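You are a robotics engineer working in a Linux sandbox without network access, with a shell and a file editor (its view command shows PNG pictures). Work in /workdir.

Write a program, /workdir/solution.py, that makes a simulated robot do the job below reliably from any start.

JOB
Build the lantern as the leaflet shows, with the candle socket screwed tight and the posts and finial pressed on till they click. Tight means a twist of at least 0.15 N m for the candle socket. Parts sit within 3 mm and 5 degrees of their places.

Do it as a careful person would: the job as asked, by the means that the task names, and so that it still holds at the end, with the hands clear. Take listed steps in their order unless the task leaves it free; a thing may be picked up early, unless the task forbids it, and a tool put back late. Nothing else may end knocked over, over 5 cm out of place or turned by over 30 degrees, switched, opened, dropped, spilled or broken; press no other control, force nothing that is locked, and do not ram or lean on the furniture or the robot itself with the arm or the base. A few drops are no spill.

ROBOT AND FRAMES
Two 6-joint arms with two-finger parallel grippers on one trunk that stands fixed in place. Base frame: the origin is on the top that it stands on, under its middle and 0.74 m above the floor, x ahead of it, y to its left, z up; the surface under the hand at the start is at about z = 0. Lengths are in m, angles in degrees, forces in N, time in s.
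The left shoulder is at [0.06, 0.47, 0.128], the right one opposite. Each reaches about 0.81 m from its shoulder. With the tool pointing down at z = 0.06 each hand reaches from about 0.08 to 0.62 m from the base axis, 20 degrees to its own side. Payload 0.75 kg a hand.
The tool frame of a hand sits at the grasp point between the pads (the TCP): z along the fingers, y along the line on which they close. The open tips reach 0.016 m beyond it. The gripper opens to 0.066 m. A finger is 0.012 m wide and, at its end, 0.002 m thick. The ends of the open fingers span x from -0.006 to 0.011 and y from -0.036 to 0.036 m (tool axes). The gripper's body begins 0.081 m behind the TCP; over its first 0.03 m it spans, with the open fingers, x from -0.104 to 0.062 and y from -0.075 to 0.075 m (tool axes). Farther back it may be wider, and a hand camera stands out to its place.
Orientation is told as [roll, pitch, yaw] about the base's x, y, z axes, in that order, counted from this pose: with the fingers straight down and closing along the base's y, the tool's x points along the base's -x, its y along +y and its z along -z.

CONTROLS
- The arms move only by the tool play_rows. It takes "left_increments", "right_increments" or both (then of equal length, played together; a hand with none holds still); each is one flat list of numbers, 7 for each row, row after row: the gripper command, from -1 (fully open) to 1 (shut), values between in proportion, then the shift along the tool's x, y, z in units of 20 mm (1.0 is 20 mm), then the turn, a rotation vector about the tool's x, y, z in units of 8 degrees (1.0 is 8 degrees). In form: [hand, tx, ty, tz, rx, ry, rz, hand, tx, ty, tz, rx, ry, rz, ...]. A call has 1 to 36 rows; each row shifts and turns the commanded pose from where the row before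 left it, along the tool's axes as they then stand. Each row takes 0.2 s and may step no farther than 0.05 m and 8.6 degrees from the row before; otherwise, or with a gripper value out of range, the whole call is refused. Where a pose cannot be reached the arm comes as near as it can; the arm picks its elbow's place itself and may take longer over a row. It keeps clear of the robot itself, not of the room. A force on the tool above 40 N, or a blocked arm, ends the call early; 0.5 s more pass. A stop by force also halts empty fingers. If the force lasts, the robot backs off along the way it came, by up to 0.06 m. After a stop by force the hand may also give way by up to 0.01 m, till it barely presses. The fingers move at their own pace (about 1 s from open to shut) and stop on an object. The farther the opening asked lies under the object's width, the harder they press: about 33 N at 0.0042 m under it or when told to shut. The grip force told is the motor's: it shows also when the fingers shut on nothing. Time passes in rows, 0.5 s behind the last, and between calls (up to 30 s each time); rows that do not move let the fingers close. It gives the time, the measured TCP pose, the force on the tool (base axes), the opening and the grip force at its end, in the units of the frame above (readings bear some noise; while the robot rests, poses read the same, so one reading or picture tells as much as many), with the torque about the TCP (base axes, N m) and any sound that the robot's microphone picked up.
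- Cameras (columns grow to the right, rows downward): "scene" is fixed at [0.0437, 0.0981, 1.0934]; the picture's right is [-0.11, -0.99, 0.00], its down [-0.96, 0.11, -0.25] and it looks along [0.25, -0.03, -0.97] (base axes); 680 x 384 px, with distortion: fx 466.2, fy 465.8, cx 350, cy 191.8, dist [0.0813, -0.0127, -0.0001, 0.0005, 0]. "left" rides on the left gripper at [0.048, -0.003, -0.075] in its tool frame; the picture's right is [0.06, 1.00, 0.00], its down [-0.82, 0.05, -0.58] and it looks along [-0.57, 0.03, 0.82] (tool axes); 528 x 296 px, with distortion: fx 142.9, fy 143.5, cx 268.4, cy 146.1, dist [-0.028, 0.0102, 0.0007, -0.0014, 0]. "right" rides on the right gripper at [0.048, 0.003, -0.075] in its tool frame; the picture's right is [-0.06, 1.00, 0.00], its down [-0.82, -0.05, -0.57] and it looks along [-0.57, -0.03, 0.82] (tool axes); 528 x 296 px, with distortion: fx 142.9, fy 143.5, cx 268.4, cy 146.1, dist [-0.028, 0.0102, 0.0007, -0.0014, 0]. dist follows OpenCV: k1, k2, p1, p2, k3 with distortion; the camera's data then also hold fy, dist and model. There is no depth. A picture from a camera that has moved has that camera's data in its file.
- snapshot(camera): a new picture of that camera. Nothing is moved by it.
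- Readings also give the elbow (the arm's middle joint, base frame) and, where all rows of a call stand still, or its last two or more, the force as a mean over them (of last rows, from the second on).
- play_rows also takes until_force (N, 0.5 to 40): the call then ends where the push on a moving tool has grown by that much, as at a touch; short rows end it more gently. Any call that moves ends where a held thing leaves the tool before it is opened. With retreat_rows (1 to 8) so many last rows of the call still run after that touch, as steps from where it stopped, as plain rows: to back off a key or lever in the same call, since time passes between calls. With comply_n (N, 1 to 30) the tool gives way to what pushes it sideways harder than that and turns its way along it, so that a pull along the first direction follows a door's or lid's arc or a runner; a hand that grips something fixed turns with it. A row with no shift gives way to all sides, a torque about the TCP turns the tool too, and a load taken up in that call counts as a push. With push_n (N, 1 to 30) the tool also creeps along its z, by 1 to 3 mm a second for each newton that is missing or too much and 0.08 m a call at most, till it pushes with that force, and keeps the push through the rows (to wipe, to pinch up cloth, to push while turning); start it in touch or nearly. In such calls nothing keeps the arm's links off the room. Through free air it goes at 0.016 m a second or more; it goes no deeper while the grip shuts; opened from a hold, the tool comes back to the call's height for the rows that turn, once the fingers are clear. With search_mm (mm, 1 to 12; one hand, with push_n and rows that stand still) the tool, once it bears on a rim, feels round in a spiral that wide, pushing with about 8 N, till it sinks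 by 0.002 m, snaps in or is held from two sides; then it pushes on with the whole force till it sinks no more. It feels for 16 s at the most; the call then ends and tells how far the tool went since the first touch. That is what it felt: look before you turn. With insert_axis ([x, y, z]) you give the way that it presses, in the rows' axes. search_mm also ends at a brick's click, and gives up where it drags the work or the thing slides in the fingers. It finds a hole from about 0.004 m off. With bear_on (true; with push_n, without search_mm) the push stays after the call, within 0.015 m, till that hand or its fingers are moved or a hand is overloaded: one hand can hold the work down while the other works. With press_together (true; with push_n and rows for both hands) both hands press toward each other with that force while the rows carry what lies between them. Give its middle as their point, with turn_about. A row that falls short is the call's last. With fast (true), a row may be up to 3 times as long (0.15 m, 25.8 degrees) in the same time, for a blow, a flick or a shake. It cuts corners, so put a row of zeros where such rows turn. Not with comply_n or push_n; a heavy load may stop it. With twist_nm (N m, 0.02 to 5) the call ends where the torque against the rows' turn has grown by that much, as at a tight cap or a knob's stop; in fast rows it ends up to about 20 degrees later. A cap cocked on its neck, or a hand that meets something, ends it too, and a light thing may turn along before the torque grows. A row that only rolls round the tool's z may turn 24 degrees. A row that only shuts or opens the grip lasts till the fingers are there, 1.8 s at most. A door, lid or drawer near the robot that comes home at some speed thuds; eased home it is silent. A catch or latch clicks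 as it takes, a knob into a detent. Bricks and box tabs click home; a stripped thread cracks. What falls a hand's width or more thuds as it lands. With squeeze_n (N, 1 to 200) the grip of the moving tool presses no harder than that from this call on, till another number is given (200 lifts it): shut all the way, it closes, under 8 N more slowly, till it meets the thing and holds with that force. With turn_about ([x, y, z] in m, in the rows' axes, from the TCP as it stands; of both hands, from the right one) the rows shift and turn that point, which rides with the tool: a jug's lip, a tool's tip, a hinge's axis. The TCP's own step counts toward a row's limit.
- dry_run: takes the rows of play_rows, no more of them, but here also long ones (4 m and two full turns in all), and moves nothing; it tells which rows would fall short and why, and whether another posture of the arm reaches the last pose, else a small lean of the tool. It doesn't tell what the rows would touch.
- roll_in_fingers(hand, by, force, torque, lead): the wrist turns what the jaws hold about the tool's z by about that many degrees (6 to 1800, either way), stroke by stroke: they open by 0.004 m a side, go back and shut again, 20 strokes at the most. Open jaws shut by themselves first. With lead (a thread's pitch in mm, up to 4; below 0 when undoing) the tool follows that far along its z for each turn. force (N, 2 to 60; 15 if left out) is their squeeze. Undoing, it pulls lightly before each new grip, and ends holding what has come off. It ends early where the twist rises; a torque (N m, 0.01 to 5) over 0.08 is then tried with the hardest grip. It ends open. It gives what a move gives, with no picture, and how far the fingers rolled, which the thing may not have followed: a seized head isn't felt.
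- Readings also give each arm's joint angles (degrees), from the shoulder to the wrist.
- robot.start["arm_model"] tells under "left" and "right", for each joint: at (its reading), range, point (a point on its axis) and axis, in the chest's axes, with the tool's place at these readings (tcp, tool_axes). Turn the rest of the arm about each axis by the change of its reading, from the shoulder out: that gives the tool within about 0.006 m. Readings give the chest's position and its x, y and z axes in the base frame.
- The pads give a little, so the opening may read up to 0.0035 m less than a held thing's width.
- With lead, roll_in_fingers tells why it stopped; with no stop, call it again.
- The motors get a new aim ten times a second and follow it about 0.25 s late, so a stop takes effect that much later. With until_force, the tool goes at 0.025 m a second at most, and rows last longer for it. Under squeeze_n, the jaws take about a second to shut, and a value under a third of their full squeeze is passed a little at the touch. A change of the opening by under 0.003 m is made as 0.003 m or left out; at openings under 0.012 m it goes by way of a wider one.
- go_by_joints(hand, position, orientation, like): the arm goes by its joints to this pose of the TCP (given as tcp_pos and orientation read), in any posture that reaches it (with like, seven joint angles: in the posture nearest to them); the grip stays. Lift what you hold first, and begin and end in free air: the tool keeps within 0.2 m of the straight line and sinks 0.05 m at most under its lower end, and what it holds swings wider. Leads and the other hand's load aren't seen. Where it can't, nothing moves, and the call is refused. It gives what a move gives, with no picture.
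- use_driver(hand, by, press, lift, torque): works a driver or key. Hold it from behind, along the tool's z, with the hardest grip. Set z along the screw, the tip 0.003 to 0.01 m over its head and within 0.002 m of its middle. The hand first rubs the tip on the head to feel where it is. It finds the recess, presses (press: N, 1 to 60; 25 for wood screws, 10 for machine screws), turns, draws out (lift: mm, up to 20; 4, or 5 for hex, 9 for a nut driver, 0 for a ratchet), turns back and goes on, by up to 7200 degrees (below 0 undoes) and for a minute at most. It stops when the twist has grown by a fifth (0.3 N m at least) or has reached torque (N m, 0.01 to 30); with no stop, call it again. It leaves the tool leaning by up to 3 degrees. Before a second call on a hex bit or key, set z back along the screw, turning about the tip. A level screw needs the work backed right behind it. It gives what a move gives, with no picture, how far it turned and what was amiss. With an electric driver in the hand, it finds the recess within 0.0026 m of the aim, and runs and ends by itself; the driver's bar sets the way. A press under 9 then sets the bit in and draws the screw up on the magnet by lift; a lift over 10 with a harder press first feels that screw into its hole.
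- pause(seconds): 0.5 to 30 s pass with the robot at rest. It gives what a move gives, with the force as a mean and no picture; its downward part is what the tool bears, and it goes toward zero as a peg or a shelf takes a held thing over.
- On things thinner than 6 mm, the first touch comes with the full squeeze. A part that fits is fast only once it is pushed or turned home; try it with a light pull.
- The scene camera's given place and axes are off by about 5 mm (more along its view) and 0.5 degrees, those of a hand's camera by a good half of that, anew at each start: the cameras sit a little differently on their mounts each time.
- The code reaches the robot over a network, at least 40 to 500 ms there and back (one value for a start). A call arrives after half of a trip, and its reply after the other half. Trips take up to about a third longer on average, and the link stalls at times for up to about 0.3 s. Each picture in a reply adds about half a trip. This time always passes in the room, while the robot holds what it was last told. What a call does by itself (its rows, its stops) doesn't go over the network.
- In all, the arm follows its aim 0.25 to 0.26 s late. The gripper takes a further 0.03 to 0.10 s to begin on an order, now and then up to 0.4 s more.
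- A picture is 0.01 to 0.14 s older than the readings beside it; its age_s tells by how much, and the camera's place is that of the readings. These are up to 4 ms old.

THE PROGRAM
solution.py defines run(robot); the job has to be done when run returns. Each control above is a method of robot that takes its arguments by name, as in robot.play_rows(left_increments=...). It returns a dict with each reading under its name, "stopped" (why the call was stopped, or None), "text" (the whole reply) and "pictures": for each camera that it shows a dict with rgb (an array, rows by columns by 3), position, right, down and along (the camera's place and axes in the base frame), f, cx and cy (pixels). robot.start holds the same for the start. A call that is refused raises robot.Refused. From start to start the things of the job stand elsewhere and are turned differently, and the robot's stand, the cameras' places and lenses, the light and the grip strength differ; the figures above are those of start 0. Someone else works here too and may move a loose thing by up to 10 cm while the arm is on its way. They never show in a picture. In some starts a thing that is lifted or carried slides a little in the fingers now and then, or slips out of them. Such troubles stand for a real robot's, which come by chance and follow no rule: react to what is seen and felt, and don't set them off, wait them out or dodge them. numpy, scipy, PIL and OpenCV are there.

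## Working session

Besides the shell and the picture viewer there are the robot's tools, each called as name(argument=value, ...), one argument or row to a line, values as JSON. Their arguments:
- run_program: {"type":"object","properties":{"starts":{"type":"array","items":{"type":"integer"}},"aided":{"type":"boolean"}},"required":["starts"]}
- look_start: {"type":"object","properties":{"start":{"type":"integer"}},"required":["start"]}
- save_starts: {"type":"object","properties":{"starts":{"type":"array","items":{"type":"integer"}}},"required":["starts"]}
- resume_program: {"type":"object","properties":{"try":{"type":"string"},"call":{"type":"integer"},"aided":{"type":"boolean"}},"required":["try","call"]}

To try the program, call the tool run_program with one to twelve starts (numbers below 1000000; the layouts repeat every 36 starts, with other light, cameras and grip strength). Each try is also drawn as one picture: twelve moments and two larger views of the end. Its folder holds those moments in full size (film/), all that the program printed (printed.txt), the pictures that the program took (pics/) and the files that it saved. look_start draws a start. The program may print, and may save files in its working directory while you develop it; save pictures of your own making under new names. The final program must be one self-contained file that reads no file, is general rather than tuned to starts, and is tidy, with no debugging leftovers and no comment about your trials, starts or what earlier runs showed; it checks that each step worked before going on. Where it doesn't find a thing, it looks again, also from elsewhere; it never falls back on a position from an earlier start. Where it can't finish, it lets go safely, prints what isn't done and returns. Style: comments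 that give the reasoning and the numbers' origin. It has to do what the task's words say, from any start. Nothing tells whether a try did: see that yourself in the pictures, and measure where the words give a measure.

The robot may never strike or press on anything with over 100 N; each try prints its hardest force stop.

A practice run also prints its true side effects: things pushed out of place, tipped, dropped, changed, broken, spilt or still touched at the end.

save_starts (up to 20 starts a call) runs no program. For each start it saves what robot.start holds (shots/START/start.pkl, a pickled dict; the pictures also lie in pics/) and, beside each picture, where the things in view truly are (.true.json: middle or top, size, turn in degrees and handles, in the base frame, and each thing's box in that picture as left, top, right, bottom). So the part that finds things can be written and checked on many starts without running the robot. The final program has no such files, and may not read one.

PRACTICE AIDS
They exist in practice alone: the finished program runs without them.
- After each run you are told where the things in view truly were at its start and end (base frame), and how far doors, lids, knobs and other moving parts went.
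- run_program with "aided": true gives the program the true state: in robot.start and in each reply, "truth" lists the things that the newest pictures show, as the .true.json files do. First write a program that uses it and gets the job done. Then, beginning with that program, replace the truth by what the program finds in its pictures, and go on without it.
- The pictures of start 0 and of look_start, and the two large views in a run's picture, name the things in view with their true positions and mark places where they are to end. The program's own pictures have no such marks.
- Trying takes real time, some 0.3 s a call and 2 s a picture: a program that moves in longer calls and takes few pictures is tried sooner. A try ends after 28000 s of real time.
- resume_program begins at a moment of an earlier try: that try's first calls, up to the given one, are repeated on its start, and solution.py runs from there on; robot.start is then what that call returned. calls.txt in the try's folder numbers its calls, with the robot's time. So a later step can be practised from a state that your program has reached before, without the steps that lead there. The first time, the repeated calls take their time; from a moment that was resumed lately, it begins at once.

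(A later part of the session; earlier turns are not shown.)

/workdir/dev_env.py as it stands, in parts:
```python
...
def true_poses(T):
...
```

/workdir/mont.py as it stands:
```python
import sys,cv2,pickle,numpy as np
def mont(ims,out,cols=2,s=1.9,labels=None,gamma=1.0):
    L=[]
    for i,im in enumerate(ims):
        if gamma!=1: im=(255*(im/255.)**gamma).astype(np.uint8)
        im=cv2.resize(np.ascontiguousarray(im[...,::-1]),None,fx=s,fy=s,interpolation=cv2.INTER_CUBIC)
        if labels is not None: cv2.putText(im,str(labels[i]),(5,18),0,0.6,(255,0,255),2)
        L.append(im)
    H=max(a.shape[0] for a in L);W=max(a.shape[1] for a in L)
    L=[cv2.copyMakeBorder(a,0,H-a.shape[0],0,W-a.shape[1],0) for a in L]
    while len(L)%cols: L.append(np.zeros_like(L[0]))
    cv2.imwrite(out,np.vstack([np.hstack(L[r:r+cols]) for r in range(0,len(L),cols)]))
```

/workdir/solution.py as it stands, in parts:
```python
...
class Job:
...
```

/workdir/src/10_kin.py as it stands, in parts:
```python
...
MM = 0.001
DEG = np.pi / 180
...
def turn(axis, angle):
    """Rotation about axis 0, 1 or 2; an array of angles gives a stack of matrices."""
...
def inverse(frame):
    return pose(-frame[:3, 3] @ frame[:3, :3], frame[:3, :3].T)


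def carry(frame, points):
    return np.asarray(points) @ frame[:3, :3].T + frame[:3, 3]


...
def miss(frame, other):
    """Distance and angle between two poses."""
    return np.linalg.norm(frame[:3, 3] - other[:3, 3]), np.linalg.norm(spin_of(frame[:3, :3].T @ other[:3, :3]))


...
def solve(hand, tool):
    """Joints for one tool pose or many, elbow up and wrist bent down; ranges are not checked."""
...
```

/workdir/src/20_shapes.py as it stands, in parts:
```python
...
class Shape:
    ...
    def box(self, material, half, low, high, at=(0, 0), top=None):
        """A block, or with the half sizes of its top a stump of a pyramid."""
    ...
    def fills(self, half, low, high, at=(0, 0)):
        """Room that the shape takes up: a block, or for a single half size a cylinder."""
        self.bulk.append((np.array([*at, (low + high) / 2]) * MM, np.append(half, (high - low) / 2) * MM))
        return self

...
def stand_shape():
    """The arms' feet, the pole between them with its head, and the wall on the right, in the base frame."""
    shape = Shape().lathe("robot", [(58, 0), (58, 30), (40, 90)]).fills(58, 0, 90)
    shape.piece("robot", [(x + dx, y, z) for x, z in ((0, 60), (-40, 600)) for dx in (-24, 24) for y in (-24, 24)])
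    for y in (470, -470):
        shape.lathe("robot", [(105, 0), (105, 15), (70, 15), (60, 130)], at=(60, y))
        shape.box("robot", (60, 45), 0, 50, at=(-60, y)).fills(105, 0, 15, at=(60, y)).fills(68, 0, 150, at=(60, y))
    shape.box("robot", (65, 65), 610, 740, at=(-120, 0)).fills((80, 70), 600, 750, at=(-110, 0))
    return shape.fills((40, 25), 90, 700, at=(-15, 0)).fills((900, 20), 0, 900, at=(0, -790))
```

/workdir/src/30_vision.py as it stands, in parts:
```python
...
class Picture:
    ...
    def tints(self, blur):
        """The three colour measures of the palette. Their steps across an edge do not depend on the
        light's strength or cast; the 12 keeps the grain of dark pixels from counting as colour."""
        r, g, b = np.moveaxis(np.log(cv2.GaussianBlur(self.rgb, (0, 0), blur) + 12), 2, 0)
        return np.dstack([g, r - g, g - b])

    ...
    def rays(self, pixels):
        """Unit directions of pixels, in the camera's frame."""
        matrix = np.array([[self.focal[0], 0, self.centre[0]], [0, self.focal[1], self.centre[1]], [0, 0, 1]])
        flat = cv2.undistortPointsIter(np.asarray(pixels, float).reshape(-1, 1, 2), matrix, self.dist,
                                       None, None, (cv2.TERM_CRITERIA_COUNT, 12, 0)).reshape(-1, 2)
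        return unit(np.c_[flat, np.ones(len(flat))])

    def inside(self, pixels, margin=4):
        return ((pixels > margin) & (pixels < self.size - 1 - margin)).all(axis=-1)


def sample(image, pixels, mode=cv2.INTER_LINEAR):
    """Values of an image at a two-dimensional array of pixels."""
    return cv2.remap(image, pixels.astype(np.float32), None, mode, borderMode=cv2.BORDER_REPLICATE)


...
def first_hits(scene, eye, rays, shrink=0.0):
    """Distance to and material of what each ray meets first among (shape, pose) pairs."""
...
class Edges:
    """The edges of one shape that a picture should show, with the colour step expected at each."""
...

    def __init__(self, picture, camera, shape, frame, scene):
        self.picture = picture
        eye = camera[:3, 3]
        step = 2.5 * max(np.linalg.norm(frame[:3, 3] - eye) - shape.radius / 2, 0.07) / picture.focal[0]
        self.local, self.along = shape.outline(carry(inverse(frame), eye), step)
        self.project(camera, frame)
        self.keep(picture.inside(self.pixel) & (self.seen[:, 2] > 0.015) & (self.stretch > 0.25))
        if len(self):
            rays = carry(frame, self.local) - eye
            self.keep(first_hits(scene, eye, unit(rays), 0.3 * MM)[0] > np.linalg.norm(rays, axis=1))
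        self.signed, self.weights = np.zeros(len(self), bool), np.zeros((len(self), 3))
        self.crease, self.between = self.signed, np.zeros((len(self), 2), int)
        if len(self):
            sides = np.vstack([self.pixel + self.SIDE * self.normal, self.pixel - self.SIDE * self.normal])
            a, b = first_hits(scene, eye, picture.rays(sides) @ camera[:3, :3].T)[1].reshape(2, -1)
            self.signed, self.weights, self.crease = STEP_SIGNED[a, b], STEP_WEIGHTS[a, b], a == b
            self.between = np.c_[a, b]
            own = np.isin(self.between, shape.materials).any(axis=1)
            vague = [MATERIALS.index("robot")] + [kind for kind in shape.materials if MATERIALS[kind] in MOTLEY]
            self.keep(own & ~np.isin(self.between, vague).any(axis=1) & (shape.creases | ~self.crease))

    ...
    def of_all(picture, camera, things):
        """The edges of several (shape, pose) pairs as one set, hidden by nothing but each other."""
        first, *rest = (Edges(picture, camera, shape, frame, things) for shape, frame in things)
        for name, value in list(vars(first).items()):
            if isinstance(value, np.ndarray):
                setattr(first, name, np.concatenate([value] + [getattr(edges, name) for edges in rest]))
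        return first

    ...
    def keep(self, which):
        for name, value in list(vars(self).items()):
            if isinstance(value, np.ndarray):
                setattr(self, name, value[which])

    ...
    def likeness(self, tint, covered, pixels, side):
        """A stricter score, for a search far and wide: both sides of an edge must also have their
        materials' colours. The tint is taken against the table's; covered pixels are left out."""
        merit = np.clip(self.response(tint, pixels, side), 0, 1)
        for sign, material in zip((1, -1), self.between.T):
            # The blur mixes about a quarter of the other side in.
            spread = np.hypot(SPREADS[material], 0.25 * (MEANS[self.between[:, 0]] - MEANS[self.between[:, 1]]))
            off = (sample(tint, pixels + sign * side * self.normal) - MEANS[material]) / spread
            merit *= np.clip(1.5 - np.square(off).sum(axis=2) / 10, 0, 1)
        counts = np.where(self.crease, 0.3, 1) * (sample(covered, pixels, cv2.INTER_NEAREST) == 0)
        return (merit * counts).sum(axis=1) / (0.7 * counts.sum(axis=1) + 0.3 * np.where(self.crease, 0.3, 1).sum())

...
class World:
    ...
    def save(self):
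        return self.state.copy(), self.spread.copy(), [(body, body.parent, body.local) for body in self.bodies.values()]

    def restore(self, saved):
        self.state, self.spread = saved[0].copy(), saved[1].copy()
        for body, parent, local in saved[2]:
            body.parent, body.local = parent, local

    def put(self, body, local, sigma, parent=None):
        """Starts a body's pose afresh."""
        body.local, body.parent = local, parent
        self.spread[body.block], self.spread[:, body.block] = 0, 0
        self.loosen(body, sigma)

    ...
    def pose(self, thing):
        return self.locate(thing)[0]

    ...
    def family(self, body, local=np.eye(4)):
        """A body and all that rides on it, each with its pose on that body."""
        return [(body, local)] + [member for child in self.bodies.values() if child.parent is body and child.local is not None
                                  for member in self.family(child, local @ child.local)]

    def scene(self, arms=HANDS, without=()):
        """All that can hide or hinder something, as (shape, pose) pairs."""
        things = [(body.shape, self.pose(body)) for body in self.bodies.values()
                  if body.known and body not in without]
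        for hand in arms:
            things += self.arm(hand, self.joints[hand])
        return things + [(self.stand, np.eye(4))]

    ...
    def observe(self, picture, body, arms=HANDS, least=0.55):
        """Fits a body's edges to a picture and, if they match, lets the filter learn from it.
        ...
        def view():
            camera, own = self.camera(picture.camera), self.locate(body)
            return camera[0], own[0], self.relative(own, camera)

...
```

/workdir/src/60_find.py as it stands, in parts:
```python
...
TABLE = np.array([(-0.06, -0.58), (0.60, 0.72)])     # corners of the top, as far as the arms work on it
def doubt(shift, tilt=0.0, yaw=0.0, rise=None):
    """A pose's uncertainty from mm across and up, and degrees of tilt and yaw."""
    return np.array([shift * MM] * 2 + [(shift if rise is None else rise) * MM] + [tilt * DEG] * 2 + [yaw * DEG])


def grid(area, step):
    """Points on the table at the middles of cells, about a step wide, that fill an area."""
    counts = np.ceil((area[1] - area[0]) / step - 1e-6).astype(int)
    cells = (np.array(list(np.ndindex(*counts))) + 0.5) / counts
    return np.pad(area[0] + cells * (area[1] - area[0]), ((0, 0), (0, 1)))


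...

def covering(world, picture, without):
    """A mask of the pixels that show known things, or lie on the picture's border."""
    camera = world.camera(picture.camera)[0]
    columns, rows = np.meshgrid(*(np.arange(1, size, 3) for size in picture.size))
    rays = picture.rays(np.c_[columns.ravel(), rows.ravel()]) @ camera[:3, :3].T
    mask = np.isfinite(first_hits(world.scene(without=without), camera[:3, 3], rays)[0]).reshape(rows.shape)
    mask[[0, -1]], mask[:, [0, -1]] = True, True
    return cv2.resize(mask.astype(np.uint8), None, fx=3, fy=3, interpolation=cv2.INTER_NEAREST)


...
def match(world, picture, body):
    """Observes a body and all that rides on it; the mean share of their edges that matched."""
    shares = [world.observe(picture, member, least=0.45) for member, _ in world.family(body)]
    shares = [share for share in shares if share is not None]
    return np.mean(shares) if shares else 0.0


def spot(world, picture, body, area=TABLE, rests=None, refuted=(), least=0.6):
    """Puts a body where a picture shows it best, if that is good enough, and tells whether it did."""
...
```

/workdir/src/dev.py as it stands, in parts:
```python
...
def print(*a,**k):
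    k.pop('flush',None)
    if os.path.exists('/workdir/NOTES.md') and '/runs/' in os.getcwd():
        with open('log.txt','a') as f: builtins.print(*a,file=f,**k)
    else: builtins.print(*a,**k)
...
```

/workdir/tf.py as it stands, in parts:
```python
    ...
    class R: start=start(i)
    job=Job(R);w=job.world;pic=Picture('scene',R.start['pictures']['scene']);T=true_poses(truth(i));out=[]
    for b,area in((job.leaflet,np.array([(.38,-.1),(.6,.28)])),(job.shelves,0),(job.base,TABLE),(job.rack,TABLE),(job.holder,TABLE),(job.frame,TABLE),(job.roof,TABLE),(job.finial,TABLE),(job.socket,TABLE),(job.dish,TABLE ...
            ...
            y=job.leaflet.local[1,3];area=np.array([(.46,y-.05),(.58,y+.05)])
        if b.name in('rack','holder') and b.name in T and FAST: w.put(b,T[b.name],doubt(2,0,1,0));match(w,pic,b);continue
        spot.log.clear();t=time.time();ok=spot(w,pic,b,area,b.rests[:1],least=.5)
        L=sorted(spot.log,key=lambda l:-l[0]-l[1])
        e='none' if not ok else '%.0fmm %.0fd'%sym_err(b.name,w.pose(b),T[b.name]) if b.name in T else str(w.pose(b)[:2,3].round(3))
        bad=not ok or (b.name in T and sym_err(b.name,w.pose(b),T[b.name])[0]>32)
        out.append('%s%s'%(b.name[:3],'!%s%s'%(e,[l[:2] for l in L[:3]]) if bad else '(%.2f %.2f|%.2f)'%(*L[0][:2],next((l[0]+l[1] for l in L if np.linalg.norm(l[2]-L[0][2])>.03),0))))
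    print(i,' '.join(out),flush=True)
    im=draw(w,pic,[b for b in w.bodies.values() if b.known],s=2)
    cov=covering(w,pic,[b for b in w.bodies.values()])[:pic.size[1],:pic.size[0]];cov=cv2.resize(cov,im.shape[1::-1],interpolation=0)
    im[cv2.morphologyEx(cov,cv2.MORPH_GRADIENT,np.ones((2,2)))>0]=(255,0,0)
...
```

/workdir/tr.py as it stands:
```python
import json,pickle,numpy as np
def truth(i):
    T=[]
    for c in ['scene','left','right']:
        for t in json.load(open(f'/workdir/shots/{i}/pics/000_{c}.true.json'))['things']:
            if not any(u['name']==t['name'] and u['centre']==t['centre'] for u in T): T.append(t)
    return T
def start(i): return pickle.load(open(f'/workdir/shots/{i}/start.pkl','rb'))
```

View /workdir/v/a.png

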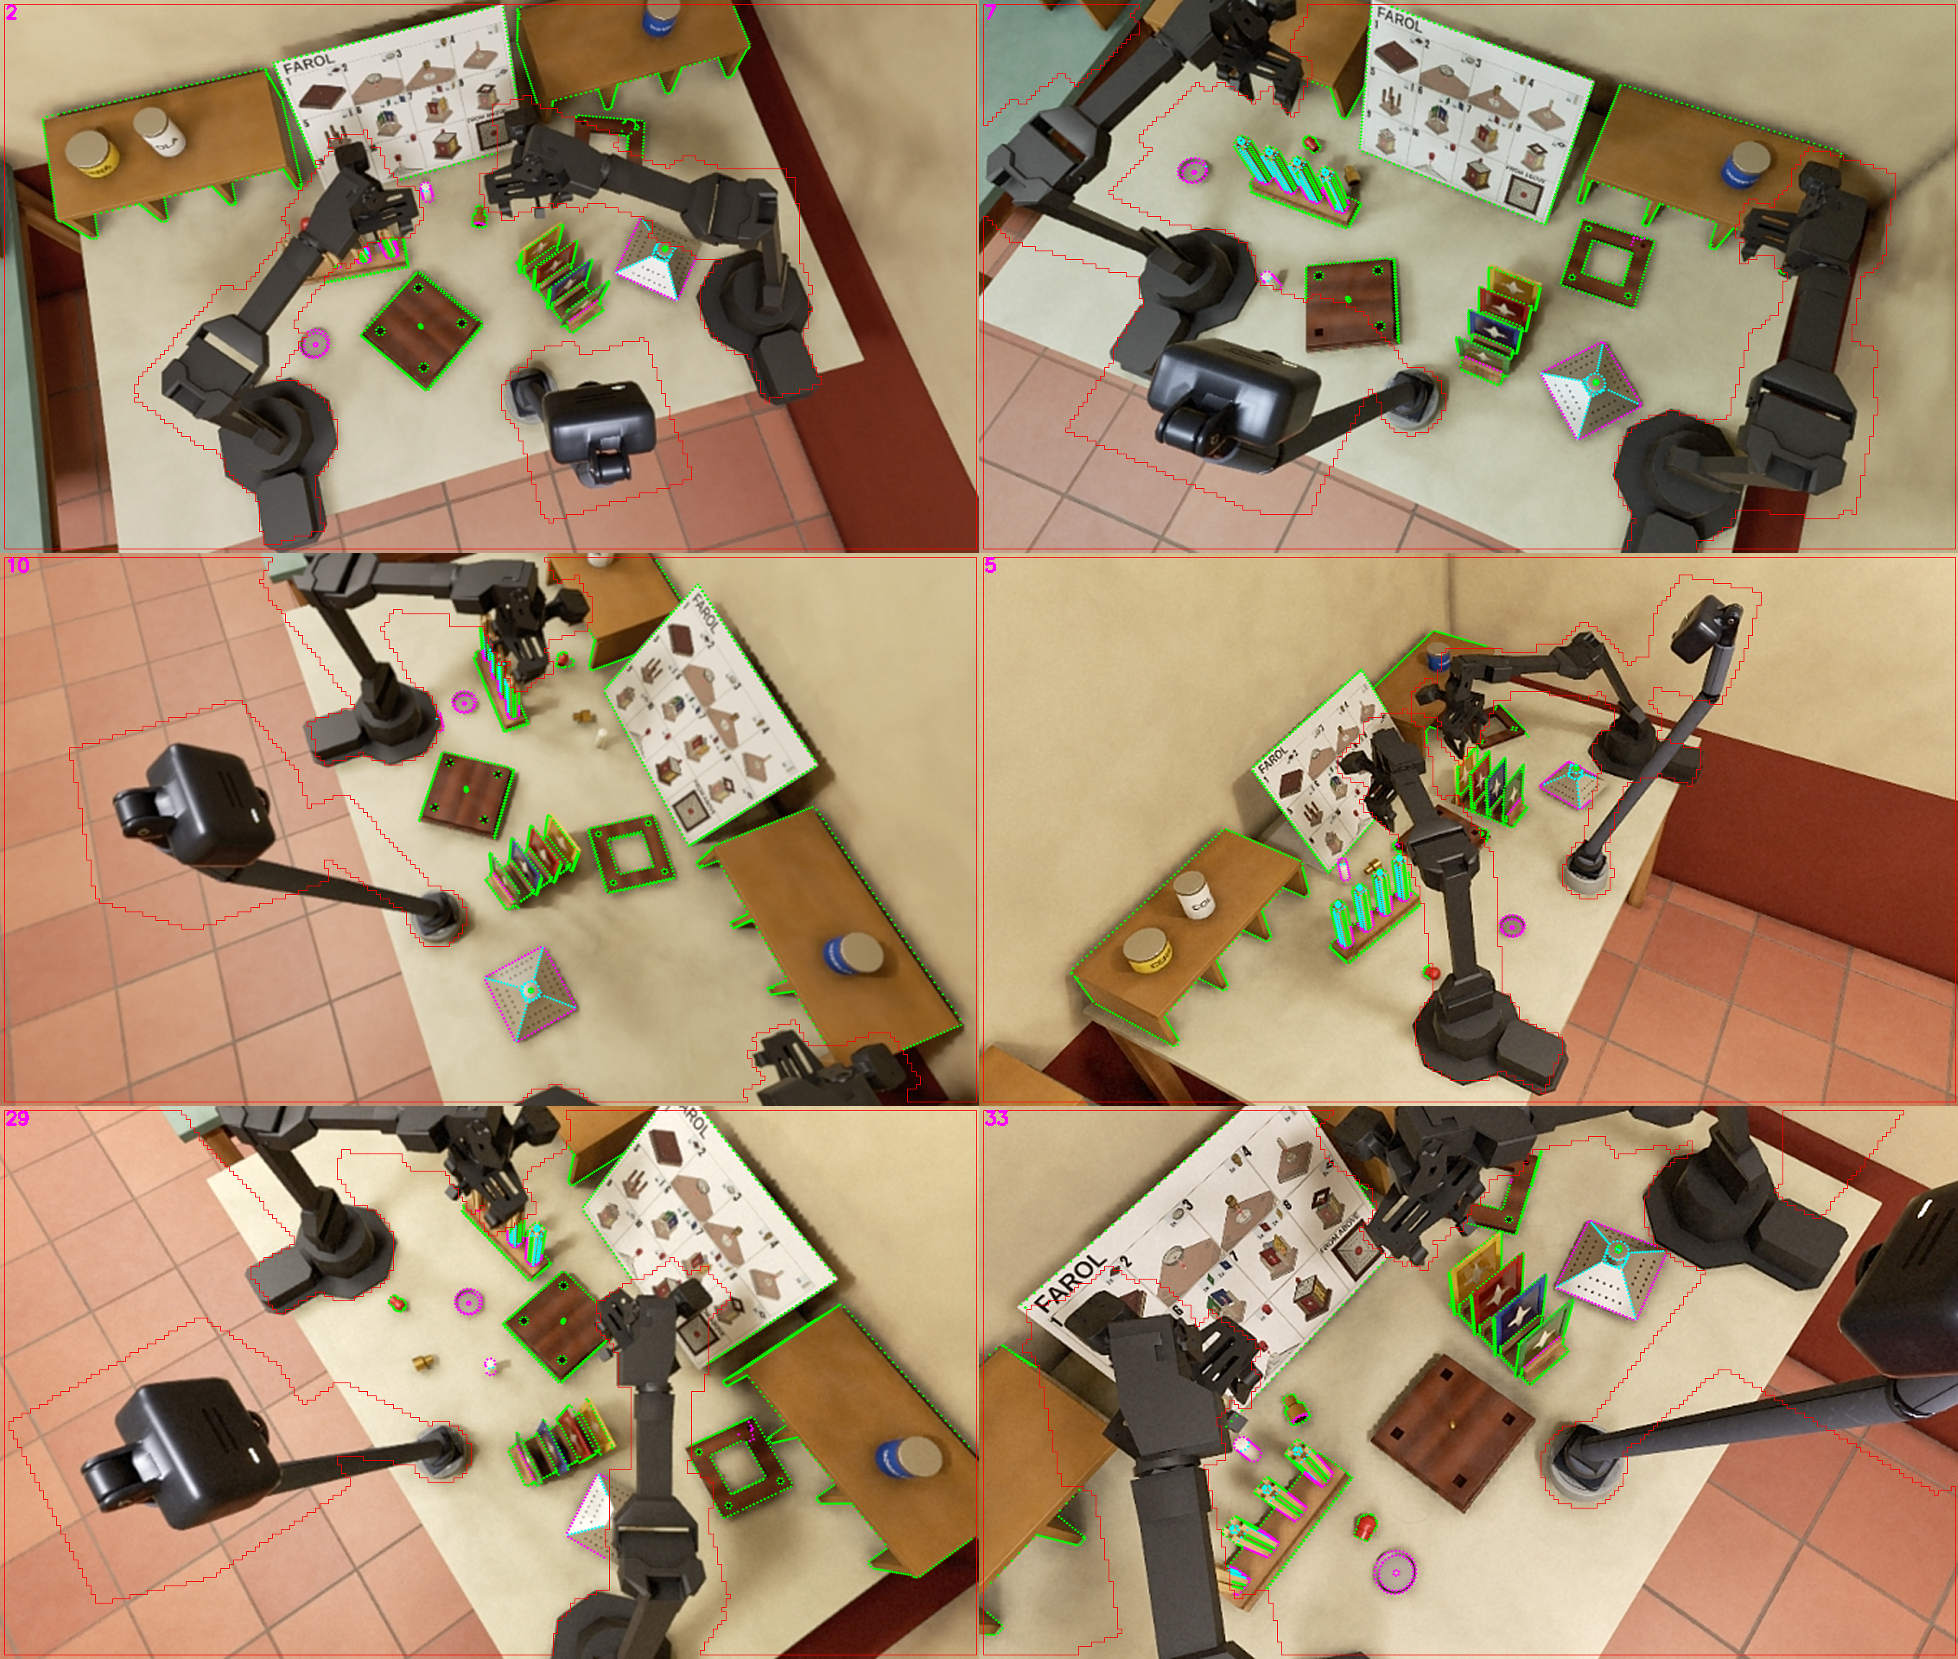

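```bash
cd /workdir; python3 - <<'E'
from dev_env import *
I=[2,7,10,5,29,33]
def ray(i,x,y):
    k=I.index(i);u=np.array([(x-979*(k%2))/1.44,(y-553*(k//2))/1.44])
    p=Picture('scene',start(i)['pictures']['scene']);return p.given[:3,3],p.given[:3,:3]@p.rays([u])[0]
for pts in ([(5,1712,697),(7,1262,465),(10,222,868)],[(5,1700,628),(7,1238,385),(10,212,802),(29,190,1450),(2,598,418)],[(5,1733,612),(7,1190,430),(10,138,812),(29,108,1470),(2,612,468)],[(5,1590,860),(7,1410,395),(10,437,912),(29,442,1450),(33,1585,1460)]):
    A=np.zeros((3,3));b=np.zeros(3)
    for i,x,y in pts:
        e,d=ray(i,x,y);P=np.eye(3)-np.outer(d,d);A+=P;b+=P@e
    print(np.linalg.solve(A,b))
E
```

```text
[-0.1634  0.001   0.5612]
[-0.1158  0.      0.6874]
[-0.1569  0.0002  0.7198]
[ 0.0052 -0.0027  0.0456]
```

```bash
cd /workdir; python3 - <<'E'
p='src/20_shapes.py';s=open(p).read()
s=s.replace("for x, z in ((0, 60), (-40, 600)) for dx in (-24, 24) for y in (-24, 24)])","for x, z in ((0, 60), (-165, 565)) for dx in (-22, 22) for y in (-20, 20)])")
old=s[s.index('    shape.box("robot", (65, 65), 610'):s.index("\n",s.index("    return shape.fills((40, 25), 90, 700"))]
new='''    shape.box("robot", (38, 52), 660, 720, at=(-115, 0)).box("robot", (22, 20), 550, 740, at=(-160, 0))
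    for z in range(90, 600, 85):
        shape.fills((38, 22), z, z + 85, at=((18 - z) / 3.06, 0))
    return shape.fills((70, 55), 600, 750, at=(-130, 0)).fills((900, 20), 0, 900, at=(0, -790))'''
s=s.replace(old,new)
open(p,'w').write(s)
p='src/30_vision.py';s=open(p).read()
s=s.replace("def __init__(self, picture, camera, shape, frame, scene):","def __init__(self, picture, camera, shape, frame, scene, margin=4):")
s=s.replace("picture.inside(self.pixel) &","picture.inside(self.pixel, margin) &")
s=s.replace('''hidden by nothing but each other."""
        first, *rest = (Edges(picture, camera, shape, frame, things) for shape, frame in things)''','''hidden by nothing but each other
        and going on past the picture's border."""
        first, *rest = (Edges(picture, camera, shape, frame, things, -120) for shape, frame in things)''')
s=s.replace('''        return (merit * counts).sum(axis=1) / (0.7 * counts.sum(axis=1) + 0.3 * np.where(self.crease, 0.3, 1).sum())''','''        return 2 * (merit * counts).sum(axis=1) / (counts.sum(axis=1) + np.where(self.crease, 0.3, 1).sum())''')
s=s.replace("covered pixels are left out.","covered pixels count as half a miss.")
open(p,'w').write(s)
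p='src/60_find.py';s=open(p).read()
s=s[:s.index("def covering(")]+'''class Search:
    """Looks for a body, with all that rides on it, in one picture."""

    def __init__(self, world, picture, body):
        self.world, self.picture, self.body = world, picture, body
        self.family = world.family(body)
        # Pixels that show other known things, or lie on the picture's border, are covered.
        camera = world.camera(picture.camera)[0]
        columns, rows = np.meshgrid(*(np.arange(1, size, 3) for size in picture.size))
        rays = picture.rays(np.c_[columns.ravel(), rows.ravel()]) @ camera[:3, :3].T
        others = world.scene(without=[member for member, _ in self.family])
        mask = np.isfinite(first_hits(others, camera[:3, 3], rays)[0]).reshape(rows.shape)
        mask[[0, -1]], mask[:, [0, -1]] = True, True
        self.covered = cv2.resize(mask.astype(np.uint8), None, fx=3, fy=3, interpolation=cv2.INTER_NEAREST)
        # Most of the rest of the top is bare, which gives the table's colour in this light.
        tint, top = picture.tints(0.8), picture.pixels(carry(inverse(camera), grid(TABLE, 0.01)))[None]
        bare = sample(tint, top)[sample(self.covered, top, cv2.INTER_NEAREST) == 0]
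        self.tint = tint - np.median(bare if len(bare) else tint.reshape(-1, 3), axis=0).astype(np.float32)

    def judge(self, frame, shifts):
        """The best few (likeness, pose) among a pose's shifts. A few edges weed out most of them."""
        camera = self.world.camera(self.picture.camera)[0]
        edges = Edges.of_all(self.picture, camera, [(member.shape, frame @ local) for member, local in self.family])
        if np.sum(~edges.crease) < 10:
            return []
        edges.keep(self.world.random.permutation(len(edges)))
        for count, kept in ((16, 80), (120, 3)):
            some = copy.copy(edges)
            some.keep(slice(count))
            pixels = self.picture.pixels(some.seen + (shifts @ camera[:3, :3])[:, None])
            score = some.likeness(self.tint, self.covered, pixels, 1.6)
            best = np.argsort(-score)[:kept]
            shifts, score = shifts[best], score[best]
        return [(value, pose(shift) @ frame) for value, shift in zip(score, shifts)]

    def scan(self, area, rests):
        """Slides the outline over an area of the table in all its turns; the best places come first.
        It is drawn anew for each tile, as it changes with the angle of view."""
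        eye, radius = self.world.camera(self.picture.camera)[0][:3, 3], self.body.shape.radius
        tile = min(0.22 if self.picture.camera == "scene" else 0.1, (area[1] - area[0]).max())
        found = []
        for centre, (rest, period) in itertools.product(grid(area, tile), rests):
            pixel = np.linalg.norm(centre - eye) / self.picture.focal[0]
            shifts = grid(np.array([[-1, -1], [1, 1]]) * tile / 2, max(min(1.8 * pixel, radius / 7), 1.5 * MM))
            # From one turn to the next, the rim moves by some 6 px.
            for towards in np.arange(0, period + 1e-6, np.clip(6 * pixel / radius, 7 * DEG, 30 * DEG)):
                found += self.judge(pose(centre, turn(2, towards)) @ rest, shifts)
        return sorted(found, key=lambda entry: -entry[0])

    def place(self, area=TABLE, rests=None, refuted=(), least=0.55):
        """Fits the body at the best places in turn and leaves it at the best of them, if enough of
        its edges match there. Tells whether they did."""
        world, body = self.world, self.body
        before, tried = world.save(), []
        best, merit = before, 0
        for score, frame in self.scan(area, rests or body.rests):
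            if score < 0.1 or len(tried) == 8:
                break
            if (any(miss(frame, other)[0] < 12 * MM and miss(frame, other)[1] < 20 * DEG for other in tried)
                    or any(miss(frame, other)[0] < 25 * MM for other in refuted)):
                continue
            tried.append(frame)
            world.restore(before)
            world.put(body, frame, doubt(5, 0.05, np.clip(0.4 / body.shape.radius, 4, 15), 0.3))
            shares = [world.observe(self.picture, member, least=0.45) for member, _ in self.family]
            share = np.mean([share for share in shares if share is not None] or [0])
            fitted = sum(value for value, _ in self.judge(body.local, np.zeros((1, 3))))
            if share > least and share * max(score, fitted) > merit:
                best, merit = world.save(), share * max(score, fitted)
            Search.log.append((round(float(max(score,fitted)), 2), round(float(share), 2), frame[:2, 3].round(3)))
        world.restore(best)
        return merit > 0
Search.log=[]
'''
open(p,'w').write(s)
p='tf.py';s=open(p).read()
s=s.replace("spot.log","Search.log").replace("spot(w,pic,b,area,b.rests[:1],least=.5)","Search(w,pic,b).place(area,b.rests[:1])").replace("match(w,pic,b)","[w.observe(pic,m) for m,_ in w.family(b)]").replace("-l[0]-l[1]","-l[0]*l[1]").replace("(%.2f %.2f|%.2f)'%(*L[0][:2],next((l[0]+l[1]","(%.0f|%.0f)'%(100*L[0][0]*L[0][1],100*next((l[0]*l[1]")
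s=s.replace("cov=covering(w,pic,[b for b in w.bodies.values()])","cov=Search(w,pic,job.fingers).covered")
open(p,'w').write(s)
E
(FAST=1 python3 tf.py $(seq 0 17) > f1.txt &  FAST=1 python3 tf.py $(seq 18 35) > f2.txt; wait); cat f1.txt f2.txt
```

```text
0 lea(31|10) she!none[(0.13, 0.46)] bas(61|59) fra(25|6) roo(48|22) fin(47|25) soc!407mm 33d[(0.44, 1.0), (0.47, 0.56), (0.48, 0.49)] dis(83|44) can!365mm 0d[(0.55, 0.81), (0.59, 0.65), (0.57, 0.67)]
1 lea(42|9) she(18|0) bas(71|16) fra(20|17) roo(54|26) fin(20|0) soc!719mm 4d[(0.35, 0.71), (0.37, 0.64), (0.36, 0.45)] dis(43|43) can(87|51)
2 lea(33|0) she(19|0) bas(70|67) fra(32|5) roo(66|22) fin!none[(0.23, 0.53), (0.22, 0.43), (0.23, 0.41)] soc(71|27) dis(60|49) can(85|63)
3 lea(42|16) she(16|0) bas(57|15) fra(75|6) roo(55|32) fin(55|39) soc(43|29) dis(69|53) can(45|43)
4 lea(27|15) she(14|0) bas(74|31) fra(24|21) roo(64|24) fin!604mm 32d[(0.26, 0.64), (0.31, 0.0), (0.3, 0.0)] soc(46|28) dis(71|57) can!470mm 0d[(0.59, 0.86), (0.68, 0.68), (0.57, 0.71)]
5 lea(67|0) she(27|0) bas!442mm 22d[(0.32, 0.7), (0.32, 0.67), (0.3, 0.71)] fra!none[(0.18, 0.24), (0.14, 0.19), (0.14, 0.18)] roo(68|0) fin(51|47) soc!274mm 102d[(0.65, 0.94), (0.57, 0.83), (0.56, 0.82)] dis(93|55) can(78|44)
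6 lea(41|20) she(29|0) bas(72|20) fra(68|18) roo(59|28) fin(45|24) soc!413mm 17d[(0.52, 0.68), (0.52, 0.65), (0.51, 0.64)] dis(67|53) can(71|54)
7 lea(39|0) she(16|0) bas(61|29) fra(82|8) roo(76|32) fin(56|0) soc!598mm 43d[(0.46, 0.87), (0.48, 0.83), (0.49, 0.66)] dis(76|50) can(70|45)
8 lea(21|10) she(14|0) bas(71|18) fra(60|14) roo(60|35) fin(55|0) soc(51|45) dis!428mm 0d[(0.51, 1.0), (0.48, 0.76), (0.43, 0.84)] can(60|43)
9 lea(16|8) she(14|0) bas(55|14) fra(40|0) roo(71|20) fin(60|52) soc(49|43) dis(70|49) can(74|40)
10 lea(46|13) she(18|0) bas(38|19) fra(44|4) roo(40|20) fin(48|46) soc(45|31) dis(71|51) can!370mm 0d[(0.66, 0.92), (0.63, 0.91), (0.74, 0.76)]
11 lea(19|0) she(14|0) bas(65|60) fra(33|12) roo(66|18) fin(51|35) soc(57|34) dis!715mm 0d[(0.53, 0.85), (0.5, 0.83), (0.53, 0.74)] can(75|58)
12 lea(37|0) she(14|0) bas(67|9) fra!310mm 6d[(0.23, 1.0), (0.2, 1.0), (0.16, 1.0)] roo(52|26) fin(64|53) soc!none[(0.48, 0.54), (0.48, 0.53), (0.46, 0.55)] dis(83|43) can(62|39)
13 lea(28|5) she!none[(0.18, 0.54)] bas(56|14) fra(29|26) roo(80|18) fin(54|0) soc(43|33) dis(79|53) can(83|59)
14 lea(41|38) she!none[(0.18, 0.51)] bas(58|16) fra(51|50) roo!290mm 2d[(0.44, 0.61), (0.38, 0.62), (0.41, 0.57)] fin!none[(0.37, 0.0), (0.36, 0.0), (0.31, 0.0)] soc(57|55) dis(77|47) can!590mm 0d[(0.57, 0.71), (0.61, 0.64), (0.57, 0.55)]
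15 lea(25|9) she(12|0) bas(69|68) fra(25|17) roo(46|24) fin(49|0) soc(55|29) dis(75|40) can!359mm 0d[(0.62, 0.92), (0.59, 0.95), (0.68, 0.73)]
16 lea(51|10) she(24|0) bas(60|20) fra(68|9) roo(58|34) fin(60|52) soc!334mm 6d[(0.48, 0.78), (0.49, 0.73), (0.51, 0.7)] dis(71|50) can!247mm 0d[(0.61, 0.75), (0.65, 0.6), (0.64, 0.55)]
17 lea(38|0) she(18|0) bas(69|25) fra(30|7) roo(64|18) fin(57|39) soc(42|37) dis!118mm 0d[(0.52, 0.76), (0.54, 0.69), (0.51, 0.73)] can(80|62)
18 lea(26|0) she(16|0) bas(64|16) fra(42|19) roo(69|31) fin(51|0) soc(44|44) dis(65|48) can(66|56)
19 lea(29|11) she(10|0) bas(64|16) fra!392mm 11d[(0.24, 1.0), (0.16, 1.0), (0.16, 0.95)] roo(56|20) fin(54|33) soc(46|40) dis(81|53) can!385mm 0d[(0.62, 0.85), (0.58, 0.87), (0.61, 0.73)]
20 lea(51|15) she(25|0) bas(56|20) fra(63|14) roo(48|35) fin(39|39) soc!232mm 45d[(0.54, 0.68), (0.44, 0.61), (0.57, 0.47)] dis(55|43) can!56mm 0d[(0.67, 0.65), (0.67, 0.65), (0.63, 0.64)]
21 lea(22|12) she(16|0) bas(58|51) fra(22|18) roo(72|20) fin(55|42) soc(28|27) dis(69|43) can(67|49)
22 lea(17|14) she!none[(0.16, 0.52)] bas!41mm 1d[(0.67, 0.96), (0.31, 0.8), (0.31, 0.78)] fra!39mm 1d[(0.32, 0.94), (0.11, 0.29), (0.11, 0.28)] roo!41mm 1d[(0.73, 0.83), (0.71, 0.84), (0.71, 0.82)] fin!46mm 5d[(0.47, 0.89), (0.44, 0.85), (0.43, 0.83)] soc!43mm 1d[(0.48, 0.88), (0.52, 0.81), (0.52, 0.81)] dis!43mm 0d[(0.62, 0.93), (0.54, 0.74), (0.53, 0.68)] can!47mm 0d[(0.7, 0.85), (0.51, 0.85), (0.52, 0.82)]
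23 lea(21|18) she(23|0) bas(64|23) fra(68|22) roo(60|17) fin(53|42) soc!724mm 4d[(0.51, 0.9), (0.59, 0.68), (0.58, 0.67)] dis!470mm 0d[(0.62, 0.86), (0.57, 0.91), (0.55, 0.8)] can(51|47)
24 lea(57|19) she(20|0) bas(61|21) fra(70|17) roo(57|26) fin(46|45) soc!610mm 60d[(0.46, 0.82), (0.53, 0.69), (0.46, 0.45)] dis(59|40) can(83|68)
25 lea(36|9) she(13|0) bas(59|19) fra(67|18) roo(60|25) fin(60|43) soc(47|34) dis(83|45) can!352mm 0d[(0.6, 0.85), (0.56, 0.67), (0.64, 0.56)]
26 lea(40|0) she(24|0) bas(71|34) fra(48|17) roo(45|16) fin(55|41) soc(66|44) dis(79|47) can(78|54)
27 lea(32|13) she(13|0) bas(57|11) fra(48|11) roo(48|31) fin(50|27) soc(60|39) dis(65|53) can(64|51)
28 lea(24|7) she(16|0) bas(80|20) fra!716mm 10d[(0.15, 0.96), (0.14, 1.0), (0.12, 0.88)] roo(73|28) fin(61|34) soc(54|39) dis(76|47) can(59|56)
29 lea(17|10) she(9|6) bas(57|21) fra(55|15) roo(45|22) fin(57|39) soc(38|37) dis(66|56) can(82|60)
30 lea(27|8) she!none[(0.15, 0.47)] bas(61|19) fra!373mm 24d[(0.14, 1.0), (0.15, 0.85), (0.14, 0.62)] roo(77|23) fin(48|0) soc(52|35) dis!640mm 0d[(0.59, 0.86), (0.72, 0.64), (0.48, 0.9)] can(79|53)
31 lea(42|23) she(19|0) bas(58|36) fra(45|21) roo(72|22) fin(56|42) soc(50|36) dis(74|55) can!432mm 0d[(0.71, 0.81), (0.77, 0.73), (0.63, 0.78)]
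32 lea(39|10) she(15|0) bas(61|28) fra(55|11) roo(58|20) fin(42|28) soc!376mm 155d[(0.47, 0.88), (0.46, 0.86), (0.46, 0.8)] dis(74|34) can(72|49)
33 lea(25|23) she!none[] bas(65|31) fra(51|25) roo(73|27) fin(56|41) soc(67|31) dis(85|46) can(86|59)
34 lea(57|22) she(21|0) bas(64|18) fra(65|6) roo(58|26) fin(51|38) soc!93mm 8d[(0.49, 0.72), (0.52, 0.67), (0.47, 0.67)] dis(72|41) can!590mm 0d[(0.63, 0.91), (0.76, 0.74), (0.62, 0.9)]
35 lea(50|40) she(8|0) bas(60|13) fra!32mm 1d[(0.62, 0.98), (0.63, 0.9), (0.2, 0.62)] roo(77|24) fin(59|35) soc(33|25) dis(77|42) can(86|40)
```

```bash
cd /workdir; cat > tf2.py <<'E'
from tf import *
ims=[];labs=[]
def crop(w,pic,b,F):
    c=pic.pixels(carry(inverse(w.camera('scene')[0])@F,(0,0,.02)));im=cv2.getRectSubPix(pic.rgb,(44,44),tuple(map(float,c)))
    im=cv2.resize(im,None,fx=5,fy=5,interpolation=cv2.INTER_CUBIC).clip(0,255).astype(np.uint8)
    e=Edges(pic,w.camera('scene')[0],b.shape,F,[(b.shape,F)])
    for u in e.pixel: cv2.circle(im,tuple(((u-c+22)*5).astype(int)),1,(0,255,0),-1)
    return im
for i,n in [(0,'candle'),(4,'candle'),(10,'candle'),(15,'candle'),(19,'candle'),(31,'candle'),(34,'candle'),(25,'candle'),(8,'dish'),(11,'dish'),(23,'dish'),(30,'dish'),(6,'socket'),(7,'socket'),(16,'socket'),(23,'socket'),(24,'socket'),(32,'socket'),(20,'socket'),(12,'socket')]:
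    class R: start=start(i)
    job=Job(R);w=job.world;pic=Picture('scene',R.start['pictures']['scene']);T=true_poses(truth(i))
    for b,area in((job.leaflet,np.array([(.38,-.1),(.6,.28)])),(job.shelves,0)):
        if b is job.shelves: y=job.leaflet.local[1,3];area=np.array([(.46,y-.05),(.58,y+.05)])
        Search(w,pic,b).place(area,b.rests[:1],least=.3)
    for k in('base','frame','roof','rack','holder','finial','socket','dish','candle'):
        if k in T and k!=n: w.put(w.bodies[k],T[k],doubt(1,0,1,0))
        if k in('base','frame') and k in T: w.observe(pic,w.bodies[k])
    b=w.bodies[n];Search(w,pic,b).place(TABLE,b.rests[:1])
    if b.known and n in T: ims+=[crop(w,pic,b,w.pose(b)),crop(w,pic,b,T[n])];labs+=['%d found'%i,'true']
mont(ims,'v/a.png',8,1,labs)
E
python3 tf2.py
```

```text
(no output)
```

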